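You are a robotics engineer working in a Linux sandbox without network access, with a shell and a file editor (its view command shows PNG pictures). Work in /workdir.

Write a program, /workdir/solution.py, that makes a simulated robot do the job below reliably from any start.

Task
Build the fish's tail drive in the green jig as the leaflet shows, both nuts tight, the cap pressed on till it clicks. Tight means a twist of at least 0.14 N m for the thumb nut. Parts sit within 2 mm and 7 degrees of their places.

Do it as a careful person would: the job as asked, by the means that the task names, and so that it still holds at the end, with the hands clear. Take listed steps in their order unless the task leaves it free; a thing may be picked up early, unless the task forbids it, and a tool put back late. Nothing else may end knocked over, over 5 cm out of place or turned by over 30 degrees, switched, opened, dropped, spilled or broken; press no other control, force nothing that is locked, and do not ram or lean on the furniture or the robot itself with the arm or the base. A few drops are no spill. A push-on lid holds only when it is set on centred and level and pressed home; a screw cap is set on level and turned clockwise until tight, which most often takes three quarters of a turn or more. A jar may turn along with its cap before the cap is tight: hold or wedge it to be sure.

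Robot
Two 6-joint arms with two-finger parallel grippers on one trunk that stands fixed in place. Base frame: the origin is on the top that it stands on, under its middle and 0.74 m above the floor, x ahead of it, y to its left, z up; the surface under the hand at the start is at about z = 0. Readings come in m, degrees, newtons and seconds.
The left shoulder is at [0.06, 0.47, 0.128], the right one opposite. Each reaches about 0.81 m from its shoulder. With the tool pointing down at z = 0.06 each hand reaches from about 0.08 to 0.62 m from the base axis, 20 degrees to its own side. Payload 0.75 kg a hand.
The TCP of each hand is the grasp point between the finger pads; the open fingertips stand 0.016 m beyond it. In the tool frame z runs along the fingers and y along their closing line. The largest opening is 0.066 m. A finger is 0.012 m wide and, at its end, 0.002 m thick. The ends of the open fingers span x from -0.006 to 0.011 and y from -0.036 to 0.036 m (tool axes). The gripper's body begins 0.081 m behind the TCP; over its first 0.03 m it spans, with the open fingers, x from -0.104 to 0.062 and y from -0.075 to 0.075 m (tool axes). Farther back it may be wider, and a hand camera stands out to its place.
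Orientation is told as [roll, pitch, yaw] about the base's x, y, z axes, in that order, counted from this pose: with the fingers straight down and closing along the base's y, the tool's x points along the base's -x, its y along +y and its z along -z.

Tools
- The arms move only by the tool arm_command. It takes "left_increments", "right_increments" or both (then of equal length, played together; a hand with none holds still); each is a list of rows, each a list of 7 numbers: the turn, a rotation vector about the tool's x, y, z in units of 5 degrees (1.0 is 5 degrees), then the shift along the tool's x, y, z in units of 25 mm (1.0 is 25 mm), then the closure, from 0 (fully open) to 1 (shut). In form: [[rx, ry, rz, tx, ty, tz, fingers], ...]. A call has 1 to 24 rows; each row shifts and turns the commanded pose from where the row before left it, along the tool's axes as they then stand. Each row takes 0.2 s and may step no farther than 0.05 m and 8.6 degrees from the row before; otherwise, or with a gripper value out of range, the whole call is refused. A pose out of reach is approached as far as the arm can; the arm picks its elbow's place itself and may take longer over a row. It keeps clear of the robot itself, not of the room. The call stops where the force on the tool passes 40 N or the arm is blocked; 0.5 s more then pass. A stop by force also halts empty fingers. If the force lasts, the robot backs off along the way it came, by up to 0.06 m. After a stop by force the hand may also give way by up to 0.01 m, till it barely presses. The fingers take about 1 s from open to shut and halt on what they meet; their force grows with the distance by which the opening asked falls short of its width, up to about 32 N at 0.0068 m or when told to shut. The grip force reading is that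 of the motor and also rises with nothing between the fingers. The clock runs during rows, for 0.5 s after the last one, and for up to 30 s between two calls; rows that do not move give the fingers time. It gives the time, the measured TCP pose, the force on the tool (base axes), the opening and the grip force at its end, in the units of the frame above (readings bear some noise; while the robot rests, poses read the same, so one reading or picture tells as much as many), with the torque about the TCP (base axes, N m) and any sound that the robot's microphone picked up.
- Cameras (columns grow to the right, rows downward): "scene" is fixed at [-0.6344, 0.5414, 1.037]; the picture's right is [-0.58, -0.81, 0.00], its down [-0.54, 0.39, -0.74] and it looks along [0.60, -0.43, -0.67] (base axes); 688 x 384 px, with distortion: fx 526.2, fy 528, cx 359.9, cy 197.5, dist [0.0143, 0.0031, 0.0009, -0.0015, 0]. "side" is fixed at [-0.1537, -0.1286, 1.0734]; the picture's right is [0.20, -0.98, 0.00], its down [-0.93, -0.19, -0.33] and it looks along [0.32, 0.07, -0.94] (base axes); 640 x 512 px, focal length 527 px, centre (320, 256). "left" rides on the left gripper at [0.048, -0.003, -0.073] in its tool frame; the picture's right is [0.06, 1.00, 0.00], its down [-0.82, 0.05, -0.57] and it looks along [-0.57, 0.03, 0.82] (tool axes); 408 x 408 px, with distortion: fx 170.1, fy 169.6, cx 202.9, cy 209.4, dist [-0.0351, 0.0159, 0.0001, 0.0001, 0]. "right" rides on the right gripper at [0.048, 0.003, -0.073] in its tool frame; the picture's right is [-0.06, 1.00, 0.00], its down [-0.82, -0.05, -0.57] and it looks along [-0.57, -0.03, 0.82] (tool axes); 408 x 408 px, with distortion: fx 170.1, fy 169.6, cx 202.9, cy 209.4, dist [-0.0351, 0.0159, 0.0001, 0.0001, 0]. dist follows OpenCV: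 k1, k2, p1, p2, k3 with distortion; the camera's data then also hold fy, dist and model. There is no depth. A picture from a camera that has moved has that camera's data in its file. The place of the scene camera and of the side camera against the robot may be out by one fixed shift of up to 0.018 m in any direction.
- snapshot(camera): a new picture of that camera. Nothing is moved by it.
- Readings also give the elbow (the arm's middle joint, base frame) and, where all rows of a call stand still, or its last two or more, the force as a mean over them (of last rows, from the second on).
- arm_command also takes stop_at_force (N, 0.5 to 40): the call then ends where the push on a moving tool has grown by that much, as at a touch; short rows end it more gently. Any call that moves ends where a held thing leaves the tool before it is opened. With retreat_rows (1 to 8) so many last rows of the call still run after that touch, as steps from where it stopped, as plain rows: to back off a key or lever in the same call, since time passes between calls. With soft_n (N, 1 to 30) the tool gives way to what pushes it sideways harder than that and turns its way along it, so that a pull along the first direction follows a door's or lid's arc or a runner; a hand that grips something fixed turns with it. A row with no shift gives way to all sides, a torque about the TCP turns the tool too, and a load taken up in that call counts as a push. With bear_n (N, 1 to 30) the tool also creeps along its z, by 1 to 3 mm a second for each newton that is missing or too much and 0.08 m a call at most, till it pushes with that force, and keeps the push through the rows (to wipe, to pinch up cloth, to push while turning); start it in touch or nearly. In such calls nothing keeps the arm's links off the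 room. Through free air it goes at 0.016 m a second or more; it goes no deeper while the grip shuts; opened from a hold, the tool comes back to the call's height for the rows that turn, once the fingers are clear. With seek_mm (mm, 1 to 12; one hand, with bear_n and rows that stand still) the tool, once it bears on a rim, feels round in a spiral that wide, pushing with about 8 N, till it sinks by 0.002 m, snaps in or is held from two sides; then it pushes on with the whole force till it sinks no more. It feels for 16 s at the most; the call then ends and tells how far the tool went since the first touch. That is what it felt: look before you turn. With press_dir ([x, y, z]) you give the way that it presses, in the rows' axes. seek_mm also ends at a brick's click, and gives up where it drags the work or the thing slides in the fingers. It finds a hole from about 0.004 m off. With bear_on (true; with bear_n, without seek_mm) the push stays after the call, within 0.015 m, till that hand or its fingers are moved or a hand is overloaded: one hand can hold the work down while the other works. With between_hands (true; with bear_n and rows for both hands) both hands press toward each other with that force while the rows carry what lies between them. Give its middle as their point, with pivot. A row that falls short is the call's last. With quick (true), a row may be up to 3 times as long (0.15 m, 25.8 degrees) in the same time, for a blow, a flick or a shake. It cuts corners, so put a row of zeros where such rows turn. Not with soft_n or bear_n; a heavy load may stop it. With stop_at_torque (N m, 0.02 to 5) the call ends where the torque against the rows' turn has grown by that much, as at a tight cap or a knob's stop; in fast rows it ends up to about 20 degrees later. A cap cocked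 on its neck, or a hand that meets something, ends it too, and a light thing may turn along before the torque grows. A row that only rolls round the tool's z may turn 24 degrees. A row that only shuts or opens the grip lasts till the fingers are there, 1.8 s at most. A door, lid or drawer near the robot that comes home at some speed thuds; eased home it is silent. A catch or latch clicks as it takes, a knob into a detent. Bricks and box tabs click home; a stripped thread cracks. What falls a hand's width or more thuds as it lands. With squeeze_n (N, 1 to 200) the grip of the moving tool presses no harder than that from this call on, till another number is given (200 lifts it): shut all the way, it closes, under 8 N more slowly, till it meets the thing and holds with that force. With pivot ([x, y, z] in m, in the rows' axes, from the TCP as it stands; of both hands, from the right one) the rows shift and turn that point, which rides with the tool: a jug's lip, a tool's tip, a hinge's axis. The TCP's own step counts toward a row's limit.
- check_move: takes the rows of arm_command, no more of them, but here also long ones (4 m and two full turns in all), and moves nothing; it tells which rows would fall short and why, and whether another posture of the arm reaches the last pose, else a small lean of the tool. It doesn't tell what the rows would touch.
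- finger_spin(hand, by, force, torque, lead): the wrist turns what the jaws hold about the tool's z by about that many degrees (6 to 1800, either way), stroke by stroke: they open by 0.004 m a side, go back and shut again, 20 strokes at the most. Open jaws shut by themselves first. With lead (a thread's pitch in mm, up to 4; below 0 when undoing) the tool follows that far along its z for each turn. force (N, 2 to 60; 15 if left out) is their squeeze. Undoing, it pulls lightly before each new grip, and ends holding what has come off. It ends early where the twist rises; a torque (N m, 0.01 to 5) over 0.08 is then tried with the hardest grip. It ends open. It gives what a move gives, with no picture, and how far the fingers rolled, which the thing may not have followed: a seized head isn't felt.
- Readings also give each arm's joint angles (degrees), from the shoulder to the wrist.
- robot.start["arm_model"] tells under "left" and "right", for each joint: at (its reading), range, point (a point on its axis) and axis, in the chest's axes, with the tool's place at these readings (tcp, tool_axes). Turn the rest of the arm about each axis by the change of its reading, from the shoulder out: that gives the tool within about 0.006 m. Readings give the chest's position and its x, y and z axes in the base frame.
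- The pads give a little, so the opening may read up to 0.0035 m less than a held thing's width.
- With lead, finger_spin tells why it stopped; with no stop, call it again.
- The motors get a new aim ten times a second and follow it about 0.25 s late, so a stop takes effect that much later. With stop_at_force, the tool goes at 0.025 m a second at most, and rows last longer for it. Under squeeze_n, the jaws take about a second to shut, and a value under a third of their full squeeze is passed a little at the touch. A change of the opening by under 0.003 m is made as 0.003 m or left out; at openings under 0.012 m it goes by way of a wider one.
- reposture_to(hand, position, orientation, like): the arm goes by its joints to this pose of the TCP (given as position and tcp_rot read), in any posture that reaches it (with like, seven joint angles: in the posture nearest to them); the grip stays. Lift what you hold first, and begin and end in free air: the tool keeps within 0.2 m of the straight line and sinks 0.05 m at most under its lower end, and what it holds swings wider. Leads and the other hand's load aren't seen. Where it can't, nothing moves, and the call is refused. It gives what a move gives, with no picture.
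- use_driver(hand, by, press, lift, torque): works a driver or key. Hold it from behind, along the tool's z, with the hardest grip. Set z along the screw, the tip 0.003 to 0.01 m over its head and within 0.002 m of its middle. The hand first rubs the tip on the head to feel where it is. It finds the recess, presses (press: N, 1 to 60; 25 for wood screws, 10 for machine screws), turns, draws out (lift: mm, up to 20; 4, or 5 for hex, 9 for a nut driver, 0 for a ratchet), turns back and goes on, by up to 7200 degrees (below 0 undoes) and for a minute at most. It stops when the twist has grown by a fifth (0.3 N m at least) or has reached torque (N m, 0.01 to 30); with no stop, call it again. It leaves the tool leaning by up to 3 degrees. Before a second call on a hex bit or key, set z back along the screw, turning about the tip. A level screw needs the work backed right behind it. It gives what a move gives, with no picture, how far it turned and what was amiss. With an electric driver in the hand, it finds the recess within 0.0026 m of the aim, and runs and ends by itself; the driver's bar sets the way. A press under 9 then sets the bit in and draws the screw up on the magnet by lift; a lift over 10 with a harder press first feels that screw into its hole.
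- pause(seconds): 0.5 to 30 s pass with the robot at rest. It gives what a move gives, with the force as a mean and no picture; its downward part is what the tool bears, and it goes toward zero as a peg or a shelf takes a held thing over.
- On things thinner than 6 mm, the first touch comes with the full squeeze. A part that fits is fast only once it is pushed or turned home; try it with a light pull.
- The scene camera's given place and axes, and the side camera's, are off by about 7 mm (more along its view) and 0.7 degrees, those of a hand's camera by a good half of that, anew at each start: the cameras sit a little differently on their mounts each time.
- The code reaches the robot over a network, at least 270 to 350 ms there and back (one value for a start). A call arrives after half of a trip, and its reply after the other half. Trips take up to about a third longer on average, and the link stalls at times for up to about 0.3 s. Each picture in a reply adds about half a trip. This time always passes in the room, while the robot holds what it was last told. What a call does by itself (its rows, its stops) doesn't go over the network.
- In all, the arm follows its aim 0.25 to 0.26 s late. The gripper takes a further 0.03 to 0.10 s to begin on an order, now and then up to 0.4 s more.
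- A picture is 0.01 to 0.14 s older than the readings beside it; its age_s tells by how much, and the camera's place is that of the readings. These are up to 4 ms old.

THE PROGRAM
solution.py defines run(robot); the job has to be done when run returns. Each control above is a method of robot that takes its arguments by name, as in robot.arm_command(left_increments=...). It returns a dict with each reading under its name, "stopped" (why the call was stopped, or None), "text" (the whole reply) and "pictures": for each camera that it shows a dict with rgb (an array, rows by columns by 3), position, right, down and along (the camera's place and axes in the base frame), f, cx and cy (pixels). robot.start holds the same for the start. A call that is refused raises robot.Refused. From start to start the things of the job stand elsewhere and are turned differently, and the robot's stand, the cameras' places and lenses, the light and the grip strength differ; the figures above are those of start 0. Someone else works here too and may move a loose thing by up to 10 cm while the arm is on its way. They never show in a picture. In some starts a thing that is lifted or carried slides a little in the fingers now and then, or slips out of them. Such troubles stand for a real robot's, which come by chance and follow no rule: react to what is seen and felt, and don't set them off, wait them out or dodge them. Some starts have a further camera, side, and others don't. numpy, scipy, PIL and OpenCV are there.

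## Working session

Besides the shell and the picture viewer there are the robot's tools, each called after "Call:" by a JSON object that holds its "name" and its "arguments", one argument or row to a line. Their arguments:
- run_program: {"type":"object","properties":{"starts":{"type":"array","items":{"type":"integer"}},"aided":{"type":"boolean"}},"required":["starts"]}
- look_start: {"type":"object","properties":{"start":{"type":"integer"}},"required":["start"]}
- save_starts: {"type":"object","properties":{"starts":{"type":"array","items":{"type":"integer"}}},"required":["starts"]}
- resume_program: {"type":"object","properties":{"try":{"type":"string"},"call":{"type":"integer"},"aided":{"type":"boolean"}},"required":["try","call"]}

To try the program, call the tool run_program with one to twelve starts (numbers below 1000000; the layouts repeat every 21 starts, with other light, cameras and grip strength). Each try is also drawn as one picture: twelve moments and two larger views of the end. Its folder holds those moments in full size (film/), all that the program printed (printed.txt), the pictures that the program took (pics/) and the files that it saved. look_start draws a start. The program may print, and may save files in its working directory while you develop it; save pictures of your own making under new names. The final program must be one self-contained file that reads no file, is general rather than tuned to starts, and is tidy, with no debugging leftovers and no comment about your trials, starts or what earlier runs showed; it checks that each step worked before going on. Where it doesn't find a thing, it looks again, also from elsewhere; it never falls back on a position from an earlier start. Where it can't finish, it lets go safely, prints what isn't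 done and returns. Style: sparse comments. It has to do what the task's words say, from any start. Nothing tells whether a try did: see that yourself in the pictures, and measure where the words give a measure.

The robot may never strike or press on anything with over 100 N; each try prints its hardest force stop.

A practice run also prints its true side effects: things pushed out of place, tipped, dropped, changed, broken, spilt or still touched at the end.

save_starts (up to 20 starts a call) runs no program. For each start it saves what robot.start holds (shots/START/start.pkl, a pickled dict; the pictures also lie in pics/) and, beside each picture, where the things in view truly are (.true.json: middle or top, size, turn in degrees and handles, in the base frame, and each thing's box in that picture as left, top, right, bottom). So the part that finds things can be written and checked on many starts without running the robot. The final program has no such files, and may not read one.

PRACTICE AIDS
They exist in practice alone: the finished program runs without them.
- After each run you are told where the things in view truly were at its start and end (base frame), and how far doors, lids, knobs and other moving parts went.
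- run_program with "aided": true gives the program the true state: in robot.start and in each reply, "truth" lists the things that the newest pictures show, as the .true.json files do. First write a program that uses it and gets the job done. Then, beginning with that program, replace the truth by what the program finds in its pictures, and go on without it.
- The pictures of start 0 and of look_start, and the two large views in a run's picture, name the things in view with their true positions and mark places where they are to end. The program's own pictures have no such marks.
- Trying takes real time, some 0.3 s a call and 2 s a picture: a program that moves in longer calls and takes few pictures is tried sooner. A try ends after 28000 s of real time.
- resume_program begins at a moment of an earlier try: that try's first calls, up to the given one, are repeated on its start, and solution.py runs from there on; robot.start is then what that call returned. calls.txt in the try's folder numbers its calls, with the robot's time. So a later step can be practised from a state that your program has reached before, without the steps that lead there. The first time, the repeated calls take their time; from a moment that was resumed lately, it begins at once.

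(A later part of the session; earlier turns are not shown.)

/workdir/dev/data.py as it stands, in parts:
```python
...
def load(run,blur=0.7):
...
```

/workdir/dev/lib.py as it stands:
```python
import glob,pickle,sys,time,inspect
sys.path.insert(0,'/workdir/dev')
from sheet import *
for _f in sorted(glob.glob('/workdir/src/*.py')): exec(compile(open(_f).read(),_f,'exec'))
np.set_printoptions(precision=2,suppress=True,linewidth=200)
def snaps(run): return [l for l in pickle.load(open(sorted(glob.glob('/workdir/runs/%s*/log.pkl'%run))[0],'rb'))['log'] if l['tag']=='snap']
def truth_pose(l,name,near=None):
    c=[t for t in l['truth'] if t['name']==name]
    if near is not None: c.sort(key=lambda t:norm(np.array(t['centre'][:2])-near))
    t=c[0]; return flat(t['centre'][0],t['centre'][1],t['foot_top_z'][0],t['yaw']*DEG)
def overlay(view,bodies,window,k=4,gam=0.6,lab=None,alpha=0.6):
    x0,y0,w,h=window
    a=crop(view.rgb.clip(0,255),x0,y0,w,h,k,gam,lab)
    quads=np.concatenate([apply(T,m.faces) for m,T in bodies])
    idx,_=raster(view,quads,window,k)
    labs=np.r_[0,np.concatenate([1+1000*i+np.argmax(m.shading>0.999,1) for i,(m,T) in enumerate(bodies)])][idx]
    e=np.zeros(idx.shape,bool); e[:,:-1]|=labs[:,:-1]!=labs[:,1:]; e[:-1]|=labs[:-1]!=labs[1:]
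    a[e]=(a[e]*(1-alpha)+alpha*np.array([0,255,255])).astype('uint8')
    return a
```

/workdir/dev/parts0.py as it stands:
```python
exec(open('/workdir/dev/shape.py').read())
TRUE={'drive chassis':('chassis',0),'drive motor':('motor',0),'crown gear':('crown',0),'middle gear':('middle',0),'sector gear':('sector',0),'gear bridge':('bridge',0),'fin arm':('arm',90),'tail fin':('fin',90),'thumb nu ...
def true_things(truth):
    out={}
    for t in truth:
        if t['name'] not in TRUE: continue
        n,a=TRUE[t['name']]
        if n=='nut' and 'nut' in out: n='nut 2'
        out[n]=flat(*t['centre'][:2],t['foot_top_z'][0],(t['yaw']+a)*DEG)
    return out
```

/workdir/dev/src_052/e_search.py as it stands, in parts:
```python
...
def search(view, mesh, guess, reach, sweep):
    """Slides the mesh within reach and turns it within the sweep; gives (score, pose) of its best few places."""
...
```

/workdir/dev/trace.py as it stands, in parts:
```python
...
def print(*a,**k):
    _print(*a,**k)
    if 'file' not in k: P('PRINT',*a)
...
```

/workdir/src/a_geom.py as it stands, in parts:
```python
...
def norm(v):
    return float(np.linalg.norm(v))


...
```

```bash
cd /workdir; cat src/n_build.py src/o_fasten.py; cat dev/harness.py dev/off.py
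```

```text
# ---------------------------------------------------------------- placing

NUDGES = [(0, 0), (0, 0), (1, 0), (-1, 0), (0, 0), (0, 1), (0, -1), (2, 0), (-2, 0)]


class Builder(Picker):
    """Sets parts in their places."""

    def works(self, without=None):
        """What is built so far: the jig, the chassis with its fixed parts, and those that swing on it."""
        jig = Body(MESH['jig'], self.things['jig'])
        built = {name: T for name, T in self.built.items() if name != without}
        if not built:
            return [jig]
        chassis = Body([(MESH[kind(name)], T) for name, T in built.items() if name not in SWINGING],
                       self.things['chassis'], doubt(0.5, 0.3, 0.15, 0.3))
        if 'sector' not in built:
            return [jig, chassis]
        shaft = PARTS['sector'].seat
        swinging = [(MESH[name], inv(shaft) @ T) for name, T in built.items() if name in SWINGING]
        return [jig, chassis, Body(swinging, shaft @ flat(0, 0, 0, self.swing), doubt(0.2, 0.4, 0.5, 2.5), on=chassis)]

    def sight_works(self, view, bodies, name):
        """Fits a body and the works; gives the sighting and the seat of that part as the arm has it now."""
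        sighting = Sighting(view, bodies, len(bodies), doubt(1.5, 1.5, 0.4, 0.4), scales=(3, 2, 1))
        if len(bodies) == 2:
            return sighting, self.nest(sighting.seen(1))
        if len(bodies) == 4 and sighting.share(3) > 0.3:
            self.swing = wrap(yaw_of(sighting.seen(3)) - yaw_of(sighting.seen(2)))
        return sighting, sighting.seen(2) @ self.place(name)

    def aim(self, arm, yaw):
        """Looks at the held part and the works; gives the pose that the part has to reach."""
        self.keep_hold(arm)
        (name, grip), view = arm.load, look(arm)
        sighting, seat = self.sight_works(view, [in_hand(name, grip, 0.6)] + self.works(), name)
        slid = self.slid(sighting)
        if slid is not None:
            sighting, seat = self.sight_works(view, [in_hand(name, slid, 0.6)] + self.works(), name)
        arm.load = name, sighting.placed(0)
        return seat @ flat(0, 0, 0, yaw)

    def offset(self, arm, seat):
        """How far the held part is beside its seat, and over it, at the worse end."""
        name, grip = arm.load
        ends = np.array([[1, 0, 0], [-1, 0, 0]]) * PARTS[name].ends
        off = apply(arm.tool @ grip, ends) - apply(seat, ends)
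        return np.linalg.norm(off[:, :2], axis=1).max(), off[:, 2].max()

    def wiggle(self, arm, seat, depth):
        """Turns and shifts the held part to and fro about its seat while it is let down by that depth."""
        name, grip = arm.load
        angle = min(1.2 * MM / max(PARTS[name].ends, MM), 3.5 * DEG)
        there = shift(z=self.offset(arm, seat)[1] - depth) @ seat
        figure = [(0, 0, 1), (0, 0, -1), (1, 0, 0), (-1, 0, 0), (0, 1, 0), (0, -1, 0), (1, 0, 1), (-1, 0, -1), (0, 0, 0)]
        arm.dither([there @ flat(1.2 * MM * x, 1.2 * MM * y, 0, angle * yaw) @ inv(grip) for x, y, yaw in figure])

    def offer(self, arm, yaw, nudge):
        """Lets the part down into the mouth of its seat; gives the seat if it has entered."""
        part = PARTS[arm.load[0]]
        seat = self.aim(arm, yaw)
        nudge = shift(*spin(heading(arm.tool)) @ nudge)
        goal = nudge @ seat @ inv(arm.load[1])
        for tries_left in (2, 1, 0):
            arm.straight(shift(z=part.entry + 3 * MM) @ goal, 0.03)
            if self.offset(arm, nudge @ seat)[0] < 0.7 * MM or not tries_left:
                break
            arm.straight(shift(z=part.entry + 7 * MM) @ goal)
        arm.straight(shift(z=part.entry - 3.5 * MM) @ goal, 0.02, False)
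        for remedy in ['wiggle'] * part.flats + ['seek'] * (not part.ends) + [None]:
            if part.ends:
                seat = self.aim(arm, yaw)
            if self.offset(arm, seat)[1] < part.entry - 1.8 * MM:
                return seat
            if remedy == 'wiggle':
                self.wiggle(arm, nudge @ seat, 3.5 * MM)
            elif remedy == 'seek':
                arm.feel(bear_n=3, seek_mm=3)
        return None

    def lower(self, arm, seat, yaw):
        """Takes a part that has entered its seat on down; tells whether it can drop the rest of the way."""
        goal = shift(z=-MM) @ seat @ inv(arm.load[1])
        goal[:2, 3] += ((arm.tool @ arm.load[1])[:2, 3] - seat[:2, 3]) / 2
        arm.straight(goal, 0.03, False)
        free = min(PARTS[arm.load[0]].entry - 2.5 * MM, 5 * MM)
        for allowed in (1.5 * MM, free, free):
            seat = self.aim(arm, yaw)
            height = self.offset(arm, seat)[1]
            if height < allowed:
                return True
            self.wiggle(arm, seat, min(height + 2 * MM, 6 * MM))
        return self.offset(arm, self.aim(arm, yaw))[1] < free

    def insert(self, arm):
        name, grip = arm.load
        part = PARTS[name]
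        cost, yaw = self.seating(self.work_space(arm, name), name, inv(grip))
        if cost == np.inf:
            return False
        over = shift(z=part.entry + part.over + 9 * MM) @ self.seat(name) @ flat(0, 0, 0, yaw)
        self.space(arm).go(over @ inv(grip))
        for x, y in NUDGES:
            seat = self.offer(arm, yaw, np.array([x, y, 0]) * MM)
            if seat is not None and (self.lower(arm, seat, yaw) or part.teeth):
                return True
            arm.straight(shift(z=max(over[2, 3] - (arm.tool @ arm.load[1])[2, 3], 4 * MM)) @ arm.tool, 0.03, False)
            arm.sync()
        return False

    def vantage(self, arm, name, unlike=None):
        """Brings the hand to where its camera sees a seat aslant, from beside the chassis if it can."""
        seat, space, options = self.seat(name), self.space(arm, 0.05).alone(), [(np.inf, None)]
        for back, height in ((0.03, 0.06), (0.06, 0.07), (0.09, 0.08), (0, 0.07), (0.05, 0.15)):
            for angle in np.arange(0, 360, 30) * DEG:
                yaw = yaw_of(self.things['jig']) + angle
                T = pointing_down(seat[:3, 3] + height * UP, yaw) @ shift(back)
                q = arm.joints(T)
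                if q is not None and (unlike is None or abs(wrap(yaw - unlike)) > 40 * DEG):
                    options.append((strain(space, T) + 1.5 * np.cos(angle) ** 2 + 0.3 * abs(q[5] - arm.q[5]), T))
            if min(option[0] for option in options) < 2.5:
                break
        goal = min(options, key=lambda option: option[0])[1]
        if goal is not None:
            self.space(arm).rise()
            arm.set_gap(0.05)
            self.space(arm).go(goal)

    def sight_seated(self, view, name):
        """Fits a part that has been let go on its seat; gives the sighting and the part's pose in that seat."""
        part, works, sightings = PARTS[name], self.works(name), []
        yaw = wrap(yaw_of(self.things[name]) - yaw_of(self.seat(name)))
        place = self.place(name) if len(works) > 1 else inv(self.things['jig']) @ self.seat(name)
        for z in (self.things[name][2, 3] - self.seat(name)[2, 3], part.entry / 2):
            body = Body(MESH[kind(name)], place @ flat(0, 0, z, yaw), doubt(0.5 if part.ends else 0.25, 2.5, 1, 3),
                        on=works[len(works) > 1])
            sighting, seat = self.sight_works(view, [body] + works, name)
            sighting.seat = seat
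            sightings.append(phased(sighting, name))
        best = likeliest(sightings)
        return best, inv(best.seat) @ best.seen(0)

    def inspect(self, arm, name, rise=0.0):
        """How high a part that has been let go sits over its seat, or None if it is not on it."""
        self.things[name] = self.seat(name) @ flat(0, 0, rise, yaw_of(self.things[name]) - yaw_of(self.seat(name)))
        heights = []
        for unlike in (None, True):
            self.vantage(arm, name, unlike and heading(arm.tool))
            sighting, off = self.sight_seated(look(arm), name)
            if sighting.share() > 0.3 and norm(off[:2, 3]) < 2 * MM and tilt_of(off) < 6 * DEG:
                heights.append(apply(off, np.array([[1, 0, 0], [-1, 0, 0]]) * PARTS[name].ends)[:, 2].max() - rise)
                if heights[-1] < 1.6 * MM:
                    self.accept(name, off, rise)
                    return 0.0
        return min(heights, default=None)

    def accept(self, name, off, rise):
        if name == 'chassis':
            self.things[name] = self.nest(self.things['jig']) @ flat(*off[:2, 3], 0, yaw_of(off))
            self.built[name] = np.eye(4)
            return
        if name in ('sector', 'arm'):
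            self.swing += wrap(yaw_of(off), np.pi)
        yaw = yaw_of(off) * bool(PARTS[name].teeth)
        self.built[name] = PARTS[name].seat @ flat(0, 0, rise, yaw)
        self.things[name] = self.seat(name) @ flat(0, 0, rise, yaw)

    def ease_down(self, arm, name, hold, height):
        """Takes hold again of a part that sits high on its seat, and works it down."""
        goal = shift(z=height) @ self.things[name] @ hold
        arm.set_gap(min(max(PARTS[name].width + 0.012, 0.026 * (name == 'fin')), OPEN))
        self.space(arm).go(shift(z=0.03) @ goal)
        sighting, off = self.sight_seated(look(arm), name)
        arm.straight(sighting.seen(0) @ hold, 0.04)
        if self.shut(arm, name, inv(hold)):
            self.lower(arm, sighting.seat @ flat(0, 0, 0, yaw_of(off)), yaw_of(off))
            self.release(arm)
        else:
            self.space(arm).rise()

    def recover(self):
        """Brings the hands into free air after a trouble, and notes what they have lost."""
        for arm in self.arms:
            if arm.load:
                self.rig.call('pause', seconds=1.0)
            if arm.load and not self.holds(arm):
                name, grip = arm.load
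                arm.load, self.things[name], self.lost = None, shift(*(arm.tool @ grip)[:2, 3]), (arm, name)
                arm.set_gap(0.03)
            self.space(arm).rise()

    def install(self, name):
        for _ in range(6):
            try:
                self.recover()
                if self.lost:
                    (arm, lost), self.lost = self.lost, None
                    self.hunt(arm, lost)
                arm = next((arm for arm in self.arms if arm.load), None) or self.pick(name)
                if not self.insert(arm):
                    self.put_back(arm)
                    raise Trouble(f'the {name} does not go into its seat')
                hold = inv(arm.load[1])
                self.release(arm)
                for _ in range(3):
                    height = self.inspect(arm, name)
                    if not height:
                        break
                    self.ease_down(arm, name, hold, height)
                if name in self.built:
                    self.spoilt = []
                    return
                self.lost = arm, name
                raise Trouble(f'the {name} is not in its seat')
            except Trouble as trouble:
                print(f'{trouble}; trying again')
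        raise Trouble(f'the {name} could not be put in')


# ---------------------------------------------------------------- fastening

THREAD = 6 * MM
CLICK = 1.5 * MM


class Fitter(Builder):
    """Does the whole job."""

    def wrist_pose(self, arm, place, angle):
        """The upright pose at a place with the last joint at that angle, or None."""
        out = place - arm.chain.base
        q = arm.joints(pointing_down(place, np.arctan2(out[1], out[0])))
        return None if q is None else pointing_down(place, heading(arm.true(np.r_[q[:5], arm.chain.clockwise * angle])))

    def wrist_range(self, arm, name):
        """The widest range of the last joint in which the hand turns freely on a nut."""
        place = (self.seat(name) @ PARTS[name].hold(0, 0))[:3, 3]
        space, runs = self.work_space(arm, name), [[]]
        for angle in np.arange(-150, 151, 10) * DEG:
            T = self.wrist_pose(arm, place, angle)
            q = None if T is None else arm.joints(T)
            if q is not None and space.clearance(q) > 0.01:
                runs[-1].append(angle)
            else:
                runs.append([])
        run = max(runs, key=len) or [0.0]
        return run[0], run[-1]

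    def tighten(self, name):
        def ease(arm):
            low, high = self.wrist_range(arm, name)
            return min(high - low, np.pi) - 5 * norm(self.seat(name)[:3, 3] - arm.chain.base)

        part, arm = PARTS[name], max(self.arms, key=ease)
        low, high = self.wrist_range(self.use(arm), name)
        if high - low < 50 * DEG:
            raise Trouble(f'no room to turn {name}')
        arm.sync()
        arm.set_gap(0.031)
        tool = part.hold(0, 0)[:3, 3]
        self.space(arm).go(self.wrist_pose(arm, self.seat(name)[:3, 3] + tool + 0.024 * UP, low))
        turned, drag = 0.0, []
        for stroke in range(60):
            sunk = min(turned / (2 * np.pi) * MM, THREAD)
            if stroke == 0:
                seat = self.sight_seated(look(arm), name)[0].seat
            goal = self.wrist_pose(arm, seat[:3, 3] + tool - sunk * UP, low)
            for _ in range(3):
                arm.through([shift(z=0.004) @ goal, goal], 0.04)
                if norm(arm.miss(goal)[:2]) < 0.8 * MM:
                    break
            arm.set_gap(0)
            arm.send([arm.aim_q] * 2)
            if not part.width - 4.5 * MM < arm.gap < part.width + 1.5 * MM:
                raise Trouble(f'the fingers did not close on {name}')
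            arm.send([arm.chain.refine(shift(z=-2 * MM) @ arm.aim, arm.aim_q)])
            start = arm.rolled
            tight = self.stroke(arm, high, drag, turned + high - low < 4.6 * 2 * np.pi)
            turned += arm.rolled - start
            arm.set_gap(0.031)
            if tight:
                arm.straight(shift(z=0.03) @ arm.tool, 0.05, False)
                arm.sync()
                if self.inspect(arm, name, -THREAD) != 0:
                    raise Trouble(f'{name} is tight but not down')
                return
            if not arm.synced:
                arm.sync()
            arm.roll(low - arm.rolled, 23 * DEG)
        raise Trouble(f'{name} does not get tight')

    def stroke(self, arm, high, drag, brisk):
        """Turns a gripped nut clockwise; tells whether it has got tight."""
        if brisk and arm.roll(high - arm.rolled, 20 * DEG, stop_at_torque=0.12):
            drag.append(abs(arm.twist))
            return False
        while arm.rolled < high + 12 * DEG:
            twist = abs(arm.twist) - np.median(drag or [0.05])
            if twist > 0.185:
                return True
            if twist < 0.05 and arm.rolled > high - 30 * DEG:
                break
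            arm.roll((4 if twist > 0.05 else 12) * DEG, 12 * DEG)
        return False

    def press_cap(self):
        part = PARTS['cap']
        top = self.seat('cap')[:3, 3] + (MESH['cap'].high[2] + TIP) * UP
        options = []
        for arm in self.arms:
            space = self.work_space(arm, 'cap')
            for yaw in np.arange(0, 360, 30) * DEG:
                T = pointing_down(top, yaw) @ shift(-PAD)
                options.append((strain(space, T) + 4 * norm(top - arm.chain.base), arm, T))
        _, arm, goal = min(options, key=lambda option: option[0])
        self.use(arm).sync()
        arm.set_gap(0.03)
        self.space(arm).go(shift(z=0.012) @ goal)
        seat = self.sight_seated(look(arm), 'cap')[0].seat
        goal = shift(*(seat[:3, 3] - self.seat('cap')[:3, 3])) @ goal
        arm.set_gap(0)
        arm.straight(shift(z=2 * MM) @ goal, 0.03)
        inward = arm.chain.base[:2] - top[:2]
        step = shift(*(1.75 * MM * inward / norm(inward)), -5 * MM)
        self.rig.heard, aims = '', [arm.aim_q]
        try:
            while 'snap' not in self.rig.heard and 'click' not in self.rig.heard and len(aims) < 14:
                aims.append(arm.chain.refine(step @ arm.aim, arm.aim_q))
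                arm.send(aims[-1:])
            arm.send(aims[-2::-1])
        finally:
            arm.straight(shift(z=0.02) @ arm.tool, 0.05, False)
            arm.sync()
        arm.set_gap(0.03)
        if not self.rig.heard or self.inspect(arm, 'cap', -CLICK) != 0:
            raise Trouble('the cap did not click')

    def sort_nuts(self):
        """Gives each stud the nut that is easier to bring."""
        def swap():
            self.things['nut 1'], self.things['nut 2'] = self.things['nut 2'], self.things['nut 1']

        if 'nut 1' in self.things and 'nut 2' in self.things:
            costs = []
            for _ in range(2):
                costs.append(self.plan('nut 1')[0] + self.plan('nut 2')[0])
                swap()
            if costs[1] < costs[0]:
                swap()

    def build(self):
        self.take_stock()
        for name in ('chassis', 'crown', 'motor', 'middle', 'sector', 'bridge'):
            self.install(name)
        self.sort_nuts()
        for name in ('nut 1', 'nut 2'):
            if all(np.ptp(self.wrist_range(arm, name)) < 140 * DEG for arm in self.arms):
                self.make_room(self.seat(name)[:3, 3])
            self.install(name)
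            self.tighten(name)
        self.install('arm')
        self.install('cap')
        self.press_cap()
        self.install('fin')
        for arm in self.arms:
            self.park(arm)
# dev logging around the real code
exec(open('/workdir/dev/lib.py').read()); exec(open('/workdir/dev/parts0.py').read())
U=np.r_[[1e3]*3,[1/DEG]*3]
LOG=[]; NOTE=['']; CALLS=[0]
class Spy:
    def __init__(s,robot): s.r=robot; s.start=robot.start; s.Refused=robot.Refused; s.truth=robot.start.get('truth'); s.time=robot.start['time']
    def __getattr__(s,name):
        f=getattr(s.r,name)
        def call(**kw):
            CALLS[0]+=1
            r=f(**kw)
            if name=='snapshot': s.picture=r['pictures'][kw['camera']]; s.truth=r.get('truth') or s.truth
            s.time=r.get('time',s.time)
            return r
        return call
_look=look
def look(arm):
    v=_look(arm); r=arm.rig.robot; v.n=len(LOG)
    LOG.append(dict(pic=r.picture,hand=arm.hand,q=arm.q,gap=arm.gap,truth=r.truth,note=NOTE[0],call=CALLS[0],load=arm.load)); return v
def draw(s,name=None,k=2):
    v=s.view; a=overlay(v,list(zip(s.meshes,s.poses(s.x))),(0,0,408,408),k,0.7,'%d %s'%(v.n,NOTE[0]),0.45)
    cv2.imwrite(name or 'ov_%03d.jpg'%v.n,a)
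def dump(job):
    pickle.dump(dict(log=LOG,moves=MOVES,start=job.rig.robot.start,arms={a.hand:dict(errors=a.errors,mount=a.mount,blur=a.blur,table=a.table) for a in job.arms},things=job.things),open('log.pkl','wb'))
def save_state(job,name):
    c=job.calibration
    st=dict(arms=[{k:v for k,v in vars(a).items() if k!='rig'} for a in job.arms],
            job={k:v for k,v in vars(job).items() if k not in('rig','arms','views','calibration') and not callable(v)},
            cal={**{k:v for k,v in vars(c).items() if k not in('arms','records')},'records':{k:(v[0].hand,*v[1:]) for k,v in c.records.items()}})
    for a in st['arms']: a['chain']=vars(a['chain'])
    st['start']=job.rig.robot.start; st['call']=CALLS[0]
    pickle.dump(st,open('state_%s.pkl'%name,'wb')); globals().get('P',print)('STATE',name,'call',CALLS[0],'t=%.0f'%job.rig.robot.time)
def load_state(job,path):
    st=pickle.load(open(path,'rb'))
    for a,d in zip(job.arms,st['arms']):
        d=dict(d); vars(a.chain).update(d.pop('chain')); vars(a).update(d); a.take(job.rig.robot.start)
    vars(job).update(st['job']); c=job.calibration=Calibration(job.arms,st['cal']['first']); vars(c).update(st['cal'])
    c.records={k:(job.arms[v[0]=='right'],*v[1:]) for k,v in c.records.items()}
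def resume(robot,run,name,cls=None):
    import os
    d=sorted(glob.glob('/workdir/runs/%s*'%run))[0]; spy=Spy.__new__(Spy); spy.r=robot; spy.Refused=robot.Refused; spy.time=0
    st=pickle.load(open(d+'/state_%s.pkl'%name,'rb'))
    spy.start=dict(st.get('start') or pickle.load(open(d+'/log.pkl','rb'))['start']); spy.truth=spy.start.get('truth')
    CALLS[0]=st.get('call',55)
    r=spy.pause(seconds=.5); spy.start.update({k:v for k,v in r.items() if k not in('pictures','truth','arm_model')})
    job=(cls or Table)(spy); load_state(job,d+'/state_%s.pkl'%name); return job
MOVES=[]
_send=Arm.send
def send(self,aims,**kw):
    q0=self.q
    try: _send(self,aims,**kw)
    finally: MOVES.append(dict(hand=self.hand,aims=np.array(aims),q0=q0,q=self.q,force=self.force,note=NOTE[0],call=CALLS[0],torque=self.rig.reply.get(self.hand+'_moment')))
Arm.send=send
# offline job from a saved state
exec(open('/workdir/dev/harness.py').read())
class Dead:
    Refused=KeyError
    def __init__(s,start): s.start=start
def offline(run,name,cls=None):
    d=sorted(glob.glob('/workdir/runs/%s*'%run))[0]; st=pickle.load(open(d+'/state_%s.pkl'%name,'rb'))
    job=(cls or Fitter)(Dead(st['start'])); load_state(job,d+'/state_%s.pkl'%name)
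    for a,s in zip(job.arms,st['arms']): a.q=s['q']; a.gap=s['gap']
    return job
def logged_view(job,run,n):
    d=sorted(glob.glob('/workdir/runs/%s*'%run))[0]
    if d not in _logs: _logs[d]=pickle.load(open(d+'/log.pkl','rb'))['log']
    l=_logs[d][n]; v=View(l['pic']); v.arm=job.arms[l['hand']=='right']; v.q=l['q']; v.gap=l['gap']; v.n=n; v.log=l
    return register(v)
_logs={}
```

```bash
cd /workdir; grep -n "install bridge" runs/055_start177/trace.txt; awk '/install bridge/,/install nut 1/' runs/055_start177/trace.txt | cut -c1-260; cat dev/bundle.py; free -m; tail -5 runs/055_start176/trace.txt | cut -c1-250
```

```text
94:[219] ==== install bridge t=610 cpu 179 mem 504
[219] ==== install bridge t=610 cpu 179 mem 504
[219] plan bridge cost 0.4 right yaw 180 lean 0
[225]  loose bridge pic 53 share 0.33 moved [ 0.6 -1.   0.1  0.   0.  -0.8] [ -40.4 -185.5   12.1] yaw -66.8 tilt 0.0 TRUTH [ -40. -185.] yaw -67 tilt 0 z [12. 18.]
[229]  loose bridge pic 54 share 0.24 moved [-0.1  0.3 -0.2  0.   0.   0. ] [ -40.1 -185.3   12. ] yaw -66.7 tilt 0.0 TRUTH [ -40. -185.] yaw -67 tilt 0 z [12. 18.]
[233]  held bridge pic 55 share 0.43 change [-0.3  0.1  0.1 -0.1  0.2 -0.2  0.9] gap 22.7 TRUTH [ -38. -185.] yaw -67 tilt 0 z [35. 42.]
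[239]   OFFER [0. 0.]
[240]  works bridge pic 56 shares [0.58 0.79 0.76 0.23] tool [ 0.1 -0.8  0.5 -0.2  0.1 -0.1] first [-0.1 -0.   0.1 -0.1 -0.4  0.   0.8] off [-0.5  1.1 31.4 -0.4 -0.6  0. ]
[241]    offset [ 0.8 17.8] xy [-0.1  0.5] F [ 2.1 14.7  1.3]
[243]    offset [ 1.2 23.3] xy [0.4 1.1] F [ 1.6 11.1  1.9]
[245]    offset [ 1.  22.9] xy [-0.7 -0. ] F [0.5 3.7 0.7]
[247]  works bridge pic 57 shares [0.71 0.82 0.89 0.65] tool [ 0.2 -0.3  0.3  0.1  0.2 -0.1] first [ 0.3 -0.1 -0.3 -0.1  0.5 -0.1  0.8] off [ 0.3 -0.6 12.9  0.3  0.5 -0.1]
[247]    offset [ 0.8 13.5] xy [-0.5 -0.3] F [ 1.   3.  -1.3]
[249]  works bridge pic 58 shares [0.59 0.83 0.77 0.6 ] tool [-0.7 -0.2  0.4  0.2 -0.  -0.2] first [-0.3  0.2  0.3 -0.  -0.7  0.2 -0.6] off [-0.5 -0.4  0.7  0.  -0.5  0.2]
[249]    offset [0.9 1.4] xy [-0.4  0.5] F [ 0.2  1.  -0.3]
[255]  seated bridge pic 59 shares [0.84 0.82 0.82 0.84] tool [ 0.4  0.2  0.1  0.2 -0.4 -0. ] off [-0.2 -0.1  0.1 -0.1  0.3  0.3] TRUTH [114.  51.] yaw -90 tilt 0 z [39. 45.]
[255]  CHECK bridge 0.0 TRUTH [114.  51.] yaw -90 tilt 0 z [39. 45.]
[255] STATE bridge call 255 t=702
[255] plan nut 1 cost 1.4 right yaw 165 lean -16
[255] plan nut 2 cost 0.5 right yaw 135 lean 0
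[255] plan nut 1 cost 1.4 right yaw 345 lean -16
[255] plan nut 2 cost 0.5 right yaw 30 lean 0
[255] ==== install nut 1 t=702 cpu 198 mem 526
# shape + shared poses + per-view tool errors
exec(open('/workdir/dev/data2.py').read())
def bundle(build,p,free,views,T,scale=1,rounds=5,d=0.2,sig=1.5,fine=4,tool=doubt(.3,.3,.1,.1),psig=doubt(3,2,.2,5),xs=None,framed=None,extra=(),verbose=True,win=None):
    """build(**p) -> list of (mesh, local pose); T shared pose"""
    p=dict(p); p0=dict(p); n=len(free); y=np.zeros(6); xs=xs if xs is not None else [np.zeros(6) for v in views]
    def bodies(v,mm,x):
        E=inv(v.tool@twist(x[:6])@v.arm.mount)
        return [(m,E@T@twist(x[6:])@l) for m,l in mm]+[(m,E@W) for m,W in extra]+list(zip(FINGERS,finger_poses(v.arm.mount,v.gap)))
    for it in range(rounds):
        meshes=build(**p); alt=[[build(**{**p,k:p[k]+sg*d*scale}) for sg in (1,-1)] for k in free]
        pr=np.r_[psig**-2.,np.full(n,sig**-2.)]; H=np.diag(pr); g=-pr*np.r_[y,[p[k]-p0[k] for k in free]]; back=[]; S=[]
        for v,x in zip(views,xs):
            s=dict(view=v,x=np.r_[x,y],bodies=lambda mm,x,v=v:bodies(v,mm,x),framed=framed or range(len(meshes))); S.append(s)
            w=globals()['win'](s,meshes,scale)
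            if w is None: back.append(None); s['sh']=0; continue
            m=Match(v,s['bodies'](meshes,s['x']),w,scale,fine); s['sh']=m.share(0)
            Jx=pose_J(m,s,meshes); Js=np.zeros((len(Jx),n),np.float32)
            for j,pair in enumerate(alt):
                ims=[]
                for mm in pair:
                    quads=np.concatenate([apply(W,me.faces) for me,W in s['bodies'](mm,s['x'])])
                    if len(quads)!=len(m.owner)-1: ims=None; print('count',free[j]); break
                    ims.append(m.alike[raster(v,quads,m.window,fine/scale+1e-9)[0]])
                if ims is None: continue
                yy,xx=np.nonzero(ims[0]!=ims[1]); dc=m.colours[ims[0][yy,xx]]-m.colours[ims[1][yy,xx]]
                im=np.zeros((m.h*m.w,3),np.float32); np.add.at(im,yy//fine*m.w+xx//fine,dc/fine**2)
                Js[:,j]=m.band_pass(im.reshape(m.h,m.w,3),m.sigma).ravel()/(2*d*scale)
            Js=np.c_[Jx[:,6:],Js].astype(float); Jx=Jx[:,:6].astype(float)
            W=np.repeat(m.weight,3)/(m.noise**2*40); e=m.error.ravel(); q=tool**-2.
            Ai=np.linalg.inv((Jx.T*W)@Jx+np.diag(q)); B=(Jx.T*W)@Js; a=(Jx.T*W)@e-q*x
            H+=(Js.T*W)@Js-B.T@Ai@B; g+=(Js.T*W)@e-B.T@Ai@a; back.append((Ai,a,B))
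        dp=np.linalg.solve(H,g); y=y+1.2*dp[:6]
        for j,k in enumerate(free): p[k]+=1.2*dp[6+j]
        for x,b in zip(xs,back):
            if b: x+=1.2*b[0]@(b[1]-b[2]@dp)
    T=T@twist(y); y=np.zeros(6); sd=np.sqrt(np.diag(np.linalg.inv(H)))
    if verbose:
        print('scale',scale,'last step %.2f'%np.abs(dp[6:]).max(initial=0),'share',np.array([s['sh'] for s in S]),'pose',T[:3,3]*1e3,'%.1f'%(yaw_of(T)/DEG),'tilt %.1f'%(tilt_of(T)/DEG),'sd',sd[:3]*1e3,'tool rms',np.sqrt(np.mean(np.square(xs),0))*U)
        if n: print('   '+', '.join('%s=%.2f(%.2f)'%(k,p[k],sd[6+j]) for j,k in enumerate(free)),flush=True)
    for s,x in zip(S,xs): s['x']=np.r_[x,y]
    return p,T,xs,S
def show2(build,p,S,k=4,size=(100,100),cols=4,both=True,out='/workdir/v/a.jpg',gam=.6):
    show(build,p,S,k,cols,size,both,gam); cv2.imwrite(out,cv2.imread('/workdir/v/a.png'))
def first_pose(D,name,mesh,views,sweep=0):
    T=D['things'][name]; out=[]
    for v in views:
        W=search(v,mesh,T,0.012,sweep)[0][1]; b=Body(mesh,W,doubt(3,.3,.1,8))
        s=Sighting(v,[b],coarse=coarse_scales(v,b),tool=doubt(.1,.1,.05,.05)); W=s.seen(); out.append([*W[:3,3],wrap(yaw_of(W)-yaw_of(T))])
    o=np.median(out,0); return flat(*o[:3],yaw_of(T)+o[3])
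               total        used        free      shared  buff/cache   available
Mem:            3984         343        3142          13         726        3641
Swap:              0           0           0
[71]    offset [0.6 9.3] xy [-0.4  0.3] F [-0.5 -3.  -2.8]
[73]  works chassis pic 24 shares [0.47 0.79] tool [-0.3 -0.2  0.2 -0.2  0.1  0. ] first [-1.  -0.  -1.7 -0.1 -1.2  0.2  3. ] off [-0.  -0.6  6.1 -0.2 -1.7  0.1]
[73]    offset [0.7 8.3] xy [ 0.5 -0. ] F [-0.5 -5.8  9.4]
[73]    WIGGLE
[75]  works chassis pic 25 shares [0.47 0.78] tool [-0.3 -0.3  0.2 -0.3  0.1  0. ] first [ 0.2 -0.1 -0.2 -0.3 -1.5 -0.1  2.1] off [ 1.4 -0.4  6.1 -0.3 -1.5 -0. ]
```

```bash
cd /workdir; grep -h "====" runs/055_start177/trace.txt; grep -h "====" runs/055_start176/trace.txt; ls runs/055_start176 | head -30; cat runs/055_start176/printed.txt | tail; tail -5 runs/055_start176/calls.txt | cut -c1-300
```

```text
[40] ==== install chassis t=107 cpu 31 mem 287
[88] ==== install crown t=319 cpu 147 mem 493
[125] ==== install motor t=403 cpu 155 mem 496
[160] ==== install middle t=475 cpu 161 mem 496
[190] ==== install sector t=542 cpu 170 mem 496
[219] ==== install bridge t=610 cpu 179 mem 504
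[255] ==== install nut 1 t=702 cpu 198 mem 526
[287] ==== tighten nut 1 t=789 cpu 205 mem 526
[428] ==== install nut 2 t=1030 cpu 211 mem 526
[457] ==== tighten nut 2 t=1090 cpu 217 mem 526
[629] ==== install arm t=1369 cpu 221 mem 526
[658] ==== install cap t=1439 cpu 229 mem 526
[686] ==== press  t=1502 cpu 235 mem 526
[709] ==== install fin t=1553 cpu 240 mem 526
[49] ==== install chassis t=135 cpu 33 mem 358
calls.txt
film
film.png
ov_020.jpg
ov_021.jpg
ov_022.jpg
ov_023.jpg
ov_024.jpg
ov_025.jpg
pics
printed.txt
solution.py
state_stock.pkl
trace.txt
71 218.1 s arm_command
72 220.7 s arm_command
73 221.1 s snapshot
74 235.2 s arm_command
75 235.6 s snapshot
```

```bash
cd /workdir; awk '/install nut 1/,/tighten nut 1/' runs/055_start177/trace.txt | cut -c1-260;  sed -n 1,60p runs/055_start177/trace.txt | cut -c1-230
```

```text
[255] ==== install nut 1 t=702 cpu 198 mem 526
[255] plan nut 1 cost 1.4 right yaw 165 lean -16
[261]  loose nut 1 pic 60 share 0.88 moved [0.6 0.1 0.1 0.  0.  0.2] [  96.  -270.4    0.1] yaw 0.2 tilt 0.0 TRUTH [  96. -270.] yaw 74 tilt 0 z [ 0. 16.]
[265]  loose nut 1 pic 61 share 0.76 moved [ 0.3 -0.1 -0.1  0.   0.   1.4] [  96.3 -270.5    0. ] yaw 1.7 tilt 0.0 TRUTH [  96. -270.] yaw 74 tilt 0 z [ 0. 16.]
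[269]  held nut 1 pic 62 share 0.87 change [-0.6  0.3  0.5  0.3  1.4  2.9  1.9] gap 18.4 TRUTH [  95. -270.] yaw 74 tilt 0 z [24. 40.]
[274]   OFFER [0. 0.]
[275]  works nut 1 pic 63 shares [0.68 0.77 0.75 0.  ] tool [ 1.1 -0.7  0.5 -0.2 -0.2 -0. ] first [-0.1  0.1 -0.   0.2 -0.1 -1.   3.4] off [ 2.4  0.6 12.6 -0.3 -0.1 14.2]
[276]    offset [ 0.5 10.7] xy [0.5 0.3] F [ 0.   3.5 -0.4]
[277]    offset [0.2 6.3] xy [0.2 0.1] F [0.2 7.4 3.8]
[278]    ?? MOVED chassis [115.  50.  34.] [115.  55.  45.] tilt 9
[278]    ?? MOVED motor [114.  90.  22.] [114.  93.  27.] tilt 9
[278]    ?? MOVED crown [114.  62.  22.] [114.  65.  32.] tilt 9
[278]    ?? MOVED middle [114.  43.  30.] [114.  47.  42.] tilt 9
[278]    ?? MOVED sector [114.  18.  46.] [114.  25.  62.] tilt 9
[278]    ?? MOVED bridge [114.  51.  42.] [114.  57.  53.] tilt 9
[278]    SEEK 
[278]    offset [ 7.5 -0.6] xy [1.  7.5] F [-0.1  0.4  9.5]
[279]    ?? MOVED sector [114.  25.  62.] [114.  23.  59.] tilt 7
[280]  works nut 1 pic 64 shares [0.48 0.66 0.4  0.  ] tool [ 1.3 -1.3  0.3 -0.8 -0.2  0.1] first [ 0.1 -0.   1.4 -1.9 -5.3  1.4  0.5] off [-5.8 -0.4  0.6 -1.8 -4.9 16.5]
[280]    offset [5.8 0.6] xy [-0.5  5.8] F [ 0.2 -0.3  6.9]
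[281]    ?? MOVED chassis [115.  55.  45.] [114.  51.  34.] tilt 0
[281]    ?? MOVED motor [114.  93.  27.] [114.  91.  22.] tilt 0
[281]    ?? MOVED crown [114.  65.  32.] [114.  63.  22.] tilt 0
[281]    ?? MOVED middle [114.  47.  42.] [114.  43.  30.] tilt 0
[281]    ?? MOVED sector [114.  23.  59.] [114.  18.  46.] tilt 0
[281]    ?? MOVED bridge [114.  57.  53.] [114.  51.  42.] tilt 0
[287]  seated nut 1 pic 65 shares [0.77 0.69 0.82 0.59] tool [ 0.6 -0.6  0.  -0.  -0.1  0. ] off [ 0.   0.   0.3 -0.4  0.2 16.2] TRUTH [114. 122.] yaw -3 tilt 0 z [51. 67.]
[287]  CHECK nut 1 0.0 TRUTH [114. 122.] yaw -3 tilt 0 z [51. 67.]
[287] STATE nut1 call 287 t=789
[287] ==== tighten nut 1 t=789 cpu 205 mem 526
[40] STATE stock call 40 t=107
[40] missing []
[40] ==== install chassis t=107 cpu 31 mem 287
[40] plan chassis cost 0.4 left yaw 0 lean 0
[45]  loose chassis pic 16 share 0.73 moved [  -1.     1.    -0.2   -0.    -0.  -179.8] [ 11.5 259.2  -0.2] yaw 99.2 tilt 0.0 TRUTH [ 11. 259.] yaw 99 tilt 0 z [ 0. 47.]
[45] plan chassis cost 1.3 left yaw 0 lean 8
[50]  loose chassis pic 17 share 0.80 moved [-0.3 -0.3 -0.1  0.   0.   0.1] [ 11.8 258.9  -0.3] yaw 99.3 tilt 0.0 TRUTH [ 11. 259.] yaw 99 tilt 0 z [ 0. 47.]
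[54]  loose chassis pic 18 share 0.69 moved [ 0.7 -0.5  0.1  0.   0.  -0.1] [ 12.3 259.7  -0.2] yaw 99.2 tilt 0.0 TRUTH [ 11. 259.] yaw 99 tilt 0 z [ 0. 47.]
[56]  loose chassis pic 19 share 0.69 moved [-0.7  0.2  0.   0.   0.   0. ] [ 12.2 259.   -0.1] yaw 99.2 tilt 0.0 TRUTH [ 11. 259.] yaw 99 tilt 0 z [ 0. 47.]
[60]  held chassis pic 20 share 0.67 change [ 0.1  0.1  0.   0.5 -0.3 -0.1  0.5] gap 51.3 TRUTH [ 12. 260.] yaw 99 tilt 0 z [24. 71.]
[67]   OFFER [0. 0.]
[68]  works chassis pic 21 shares [0.49 0.75] tool [ 0.4 -0.5  0.6 -0.3  0.2 -0.1] first [-0.1 -0.  -0.1  0.1  0.1  0.   0.5] off [-0.3  0.5 14.1  0.6  0.2  0.4]
[69]    offset [1.3 7.7] xy [0.2 1.2] F [-0.8  5.3 -3. ]
[71]    offset [0.9 8.6] xy [ 0.6 -0.3] F [ 0.   2.6 -2.4]
[73]    offset [1.3 7.7] xy [0.5 1. ] F [ 0.3 -0.7 -2.5]
[75]  works chassis pic 22 shares [0.66 0.83] tool [ 0.4  0.1  0.9  0.2  0.2 -0. ] first [ 0.1 -0.1 -0.  -0.3 -0.7  0.   0.5] off [ 0.8  0.5  4.  -0.7 -1.   0.3]
[75]    offset [1.1 5.3] xy [ 0.5 -0.8] F [ 0.4 -1.2 -0.6]
[75]    WIGGLE
[77]  works chassis pic 23 shares [0.64 0.82] tool [0.2 0.2 0.7 0.4 0.3 0.1] first [ 0.   0.   0.   0.1  0.2 -0.   0.5] off [-0.   0.1  3.  -0.   0.1  0.2]
[77]    offset [0.4 3.2] xy [0.1 0.1] F [ 0.2  0.8 -0.4]
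[79]  works chassis pic 24 shares [0.65 0.83] tool [ 0.5 -0.2  0.8 -0.   0.3 -0. ] first [-0.  -0.   0.  -0.2  0.4  0.   0.4] off [ 0.2 -0.1  0.8  0.3  0.2  0.2]
[79]    offset [0.4 1.2] xy [-0.1 -0.2] F [-0.5 -1.8  0.7]
[88]  seated chassis pic 25 shares [0.77 0.77] tool [ 0.4  0.4  0.2  0.  -0.1  0.1] off [ 0.3 -0.1  0.1 -0.   0.   0.2] TRUTH [115.  50.] yaw -90 tilt 0 z [10. 57.]
[88]  CHECK chassis 0.0 TRUTH [115.  50.] yaw -90 tilt 0 z [10. 57.]
[88] STATE chassis call 88 t=319
[88] ==== install crown t=319 cpu 147 mem 493
[89] plan crown cost 0.3 left yaw 330 lean 0
[93]  loose crown pic 26 share 0.78 moved [-0.3  0.6 -0.3  0.   0.  -6.6] [207.1 343.9  -0.3] yaw -6.6 tilt 0.0 TRUTH [208. 345.] yaw 92 tilt 0 z [ 0. 16.]
[97]  loose crown pic 27 share 0.65 moved [ 0.2  0.2 -0.1  0.   0.   0.3] [207.3 344.1  -0.4] yaw -6.3 tilt 0.0 TRUTH [208. 345.] yaw 92 tilt 0 z [ 0. 16.]
[101]  held crown pic 28 share 0.49 change [-0.   0.2  0.   0.3  0.1  0.7 -0. ] gap 7.8 TRUTH [208. 345.] yaw 92 tilt 0 z [25. 40.]
[104]   OFFER [0. 0.]
[105]  works crown pic 29 shares [0.63 0.72 0.67] tool [0.6 0.1 0.4 0.2 0.  0. ] first [ 0.1 -0.1  0.  -0.2 -0.2 -0.7  0.5] off [ 1.   0.4 21.7  0.2 -0.6 29.6]
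[106]    offset [ 0.9 14.5] xy [-0.1  0.9] F [ 0.6 -1.2 -1.8]
[108]    offset [ 1.4 17. ] xy [ 0.  -1.4] F [ 1.3 -3.9  0. ]
[110]    offset [ 1.8 14.1] xy [0.4 1.8] F [ 0.   2.3 -2.2]
[111]    offset [ 0.5 12.3] xy [ 0.4 -0.3] F [-1.2  5.8  0.7]
[112]    !!  stopped in row 3 (left hand): it sank and bears again, or is held from two sides; the commanded pose is now the measured one
[112]    SEEK stopped in row 3 (left hand): it sank and bears again, or is held from two sides; the comm
[112]    offset [0.2 3.2] xy [-0.1  0.1] F [ 0.  -5.   2.6]
[114]  works crown pic 30 shares [0.69 0.75 0.54] tool [0.3 0.  0.3 0.3 0.2 0.1] first [-0.4  0.1 -0.1  0.9  1.8 -4.   0.3] off [-0.6 -0.   3.   0.6  2.  26.2]
[114]    offset [0.6 3. ] xy [-0.   0.6] F [-0.2 -2.9  0.7]
[114]    WIGGLE
[116]  works crown pic 31 shares [0.71 0.72 0.67] tool [0.5 0.3 0.  0.4 0.  0.1] first [-0.2  0.1 -0.   0.4  1.1  0.1  0.3] off [-1.1 -0.4  3.1 -0.   0.2 30.1]
[116]    offset [1.2 3.1] xy [-0.4  1.1] F [-0.6  0.4  0.7]
[125]  seated crown pic 32 shares [0.85 0.77 0.8 ] tool [ 0.5  0.5  0.2  0.  -0.1  0. ] off [-0.2 -0.1 -0.1  0.8 -0.3 30.8] TRUTH [114.  62.] yaw 52 tilt 0 z [14. 30.]
[125]  CHECK crown 0.0 TRUTH [114.  62.] yaw 52 tilt 0 z [14. 30.]
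[125] STATE crown call 125 t=403
[125] ==== install motor t=403 cpu 155 mem 496
[126] plan motor cost 0.4 left yaw 0 lean 0
[131]  loose motor pic 33 share 0.73 moved [-0.  -0.1 -0.2  0.   0.  -1.7] [172.9 192.9  -0.2] yaw -136.7 tilt 0.0 TRUTH [173. 194.] yaw -137 tilt 0 z [ 0. 15.]
[135]  loose motor pic 34 share 0.72 moved [-0.1 -0.5 -0.   0.   0.  -0.1] [172.6 193.4  -0.2] yaw -136.8 tilt 0.0 TRUTH [173. 194.] yaw -137 tilt 0 z [ 0. 15.]
[137]  loose motor pic 35 share 0.75 moved [-0.   0.3 -0.1  0.   0.   0. ] [172.9 193.2  -0.3] yaw -136.8 tilt 0.0 TRUTH [173. 194.] yaw -137 tilt 0 z [ 0. 15.]
[141]  held motor pic 36 share 0.72 change [-0.   0.  -0.  -0.1  0.2  0.2 -0.1] gap 18.6 TRUTH [172. 194.] yaw -137 tilt 0 z [25. 40.]
[144]   OFFER [0. 0.]
[145]  works motor pic 37 shares [0.53 0.65 0.71] tool [-0.  -0.1  0.2 -0.2  0.2 -0.1] first [-0.1  0.  -0.1  0.  -0.1 -0.1 -0.8] off [ 1.1 -0.5 16.3  0.3 -0.4 -0. ]
[146]    offset [1.9 9.9] xy [-0.2  1.9] F [-0.5  3.  -0.6]
[148]    offset [ 0.6 10.3] xy [0.3 0.5] F [ 1.  -0.2 -1.2]
[150]  works motor pic 38 shares [0.56 0.64 0.68] tool [ 0.2  0.1  0.3 -0.2  0.2 -0.1] first [ 0.   0.   0.1  0.1 -0.4  0.2 -0.9] off [-0.7 -0.3  3.3  0.3 -0.3  0.3]
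[150]    offset [0.8 3.4] xy [-0.3  0.7] F [ 0.1  2.  -2. ]
[152]  works motor pic 39 shares [0.56 0.64 0.63] tool [ 0.  -0.1  0.5 -0.2  0.2 -0.1] first [ 0.1  0.   0.1  0.1 -0.3 -0.  -0.7] off [ 0.5 -0.3  0.1  0.3 -0.5  0. ]
```

```bash
cd /workdir; cat > dev/stat.py <<'E'
import sys,glob,re,collections
rows=collections.defaultdict(list)
for pat in sys.argv[1:]:
  for d in sorted(glob.glob('/workdir/runs/%s*'%pat)):
    try: L=open(d+'/trace.txt').read().split('\n')
    except: continue
    cur=None; s=''
    def flush():
        if cur: rows[cur].append(s)
    for l in L:
        m=re.search(r'==== (\w+) ?(.*?) t=',l)
        if m: flush(); cur=m.group(2) if m.group(1)=='install' else None; s=''
        for k,c in (('OFFER','o'),('SEEK','S'),('WIGGLE','w'),('NOT ENTERED','x'),('NOT LOWERED','X'),('EASE','E'),('PUT BACK','P'),('HUNT ','H'),('SLID','~'),('PRINT','!'),('MOVED','?')):
            if k in l and not (c=='?' and s.endswith('?')): s+=c
    flush()
for k,v in rows.items(): print(k.ljust(8),' '.join(v))
E
python dev/stat.py 05; ls runs | tail -22
```

```text
chassis            w w  ~w o~wxo o o ow ow o o ow
crown    Sw HS  Swww    o o oSw oSw o o o
motor    wSwwwwwwwwwwwwwwwwwwwwwwwwwwwwwwwwwwwwwwwwwwwwwwwwwwwwwwwwwwwwwwwwwwwwwwwwwww   www www ww  owxowxowxo o o o ow oww o
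middle     S   oS o o o ow o o
sector        o o o o o o o
bridge   ww www www~ www~ o oww ow o o ow ow
nut 1       o o o o?S? o !!!!!! o
nut 2     w o o o o o~Sw o
arm      w ow o o o o !!!!!!
cap       o !o o o o
fin       o o o ow ow
051_start148
051_start149
051_start150
051_start151
051_start152
052_start147
052_start148
052_start149
052_start150
052_start151
052_start152
053_start149
053_start151
054_start152
055_start168
055_start170
055_start173
055_start176
055_start177
055_start180
055_start184
055_start185
```

```bash
cd /workdir; cat > dev/moved.py <<'E'
import sys,glob,pickle,numpy as np
for pat in sys.argv[1:]:
  for d in sorted(glob.glob('/workdir/runs/%s*'%pat)):
    try: L=pickle.load(open(d+'/log.pkl','rb'))
    except Exception as e: continue
    if not isinstance(L,dict) or 'start' not in L or not L['start'].get('truth'): continue
    t0=L['start']['truth']; out=[]
    for t in t0:
        for i,l in enumerate(L['log']):
            if not isinstance(l,dict) or not l.get('truth'): continue
            c=[u for u in l['truth'] if u['name']==t['name']]
            if len(c)==len([u for u in t0 if u['name']==t['name']]) or (c and 'nut' not in t['name']):
                dd=min(np.linalg.norm(np.array(u['centre'])-t['centre']) for u in c)
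                if dd>.003: out.append('%s %.0fmm pic%d'%(t['name'],dd*1e3,i))
                break
    print(d[-13:],len(t0),out)
E
python dev/moved.py 0 2>&1 | tail -70
```

```text
s/019_start46 14 ['drive chassis 213mm pic0', 'crown gear 206mm pic0']
s/020_start46 14 ['drive chassis 213mm pic0', 'crown gear 205mm pic0']
s/021_start46 14 ['drive chassis 213mm pic0', 'crown gear 204mm pic0']
s/022_start46 14 ['drive chassis 213mm pic0', 'crown gear 205mm pic0']
s/023_start46 14 ['drive chassis 213mm pic0', 'crown gear 206mm pic0']
s/024_start46 14 []
s/025_start46 14 []
s/026_start46 14 []
s/027_start46 14 []
s/028_start46 14 ['drive chassis 211mm pic0', 'crown gear 202mm pic0']
s/029_start46 14 []
s/030_start46 14 ['drive chassis 211mm pic0', 'crown gear 202mm pic0']
s/031_start46 14 ['drive chassis 211mm pic0', 'drive motor 366mm pic3', 'crown gear 202mm pic0', 'middle gear 394mm pic0']
s/032_start42 14 []
s/033_start42 14 []
s/034_start46 14 ['drive chassis 213mm pic0', 'drive motor 367mm pic0', 'crown gear 202mm pic0', 'middle gear 395mm pic0', 'sector gear 177mm pic0']
s/035_start46 14 ['drive chassis 211mm pic0', 'drive motor 366mm pic0', 'crown gear 201mm pic0', 'middle gear 394mm pic0', 'sector gear 177mm pic0', 'gear bridge 286mm pic0']
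s/037_start46 14 ['drive chassis 211mm pic0', 'drive motor 366mm pic0', 'crown gear 201mm pic0', 'middle gear 394mm pic0', 'sector gear 177mm pic0', 'gear bridge 284mm pic0', 'thumb nut 221mm pic0']
s/038_start46 14 ['drive chassis 211mm pic0', 'drive motor 366mm pic0', 'crown gear 201mm pic0', 'middle gear 394mm pic0', 'sector gear 177mm pic0', 'gear bridge 284mm pic0', 'thumb nut 221mm pic0']
s/039_start46 14 ['drive chassis 211mm pic0', 'drive motor 366mm pic0', 'crown gear 201mm pic0', 'middle gear 394mm pic0', 'sector gear 177mm pic0', 'gear bridge 284mm pic0', 'thumb nut 221mm pic0']
s/040_start46 14 ['drive chassis 213mm pic0', 'drive motor 367mm pic0', 'crown gear 203mm pic0', 'middle gear 395mm pic0', 'sector gear 178mm pic0', 'gear bridge 283mm pic0', 'thumb nut 221mm pic0']
s/041_start46 14 ['drive chassis 212mm pic0', 'drive motor 366mm pic0', 'crown gear 203mm pic0', 'middle gear 395mm pic0', 'sector gear 178mm pic0', 'gear bridge 283mm pic0', 'thumb nut 221mm pic0']
s/042_start46 14 []
s/043_start46 14 ['drive chassis 212mm pic0', 'drive motor 366mm pic0', 'crown gear 202mm pic0', 'middle gear 394mm pic0', 'sector gear 178mm pic0', 'gear bridge 284mm pic0', 'fin arm 157mm pic0', 'thumb nut 221mm pic0']
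s/044_start46 14 ['drive chassis 212mm pic0', 'drive motor 366mm pic0', 'crown gear 202mm pic0', 'middle gear 394mm pic0', 'sector gear 178mm pic0', 'gear bridge 284mm pic0', 'fin arm 157mm pic0', 'thumb nut 221mm pic0', 'shaft cap 376mm pic0']
s/045_start46 14 ['drive chassis 211mm pic0', 'drive motor 366mm pic0', 'crown gear 202mm pic0', 'middle gear 394mm pic0', 'sector gear 177mm pic1', 'gear bridge 284mm pic0', 'fin arm 158mm pic0', 'thumb nut 221mm pic0', 'shaft cap 378mm pic0']
s/046_start46 14 ['drive chassis 211mm pic0', 'drive motor 366mm pic0', 'crown gear 202mm pic0', 'middle gear 394mm pic0', 'gear bridge 284mm pic0', 'fin arm 157mm pic0', 'thumb nut 221mm pic0', 'shaft cap 376mm pic0']
/047_start105 14 []
/047_start106 14 []
/047_start107 14 []
/047_start108 13 []
/047_start109 14 []
/047_start110 14 []
/047_start111 14 []
/047_start112 14 []
/047_start113 12 []
/047_start114 14 []
/047_start115 14 []
/048_start116 14 []
/048_start117 13 []
/048_start118 14 []
/048_start119 14 []
/048_start120 14 []
/048_start121 14 []
/048_start122 14 []
/048_start123 14 []
/048_start124 14 []
/048_start125 14 []
/049_start126 14 []
/049_start129 13 []
/050_start126 14 []
/050_start129 13 []
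/051_start147 14 []
/051_start148 14 []
/051_start149 14 []
/051_start150 13 []
/051_start151 14 []
/051_start152 14 []
/052_start148 14 []
/052_start149 14 []
/052_start150 13 []
/052_start151 14 []
/052_start152 14 []
/055_start168 14 []
/055_start170 14 []
/055_start173 14 []
/055_start177 13 []
/055_start180 13 []
/055_start184 14 []
/055_start185 14 []
```

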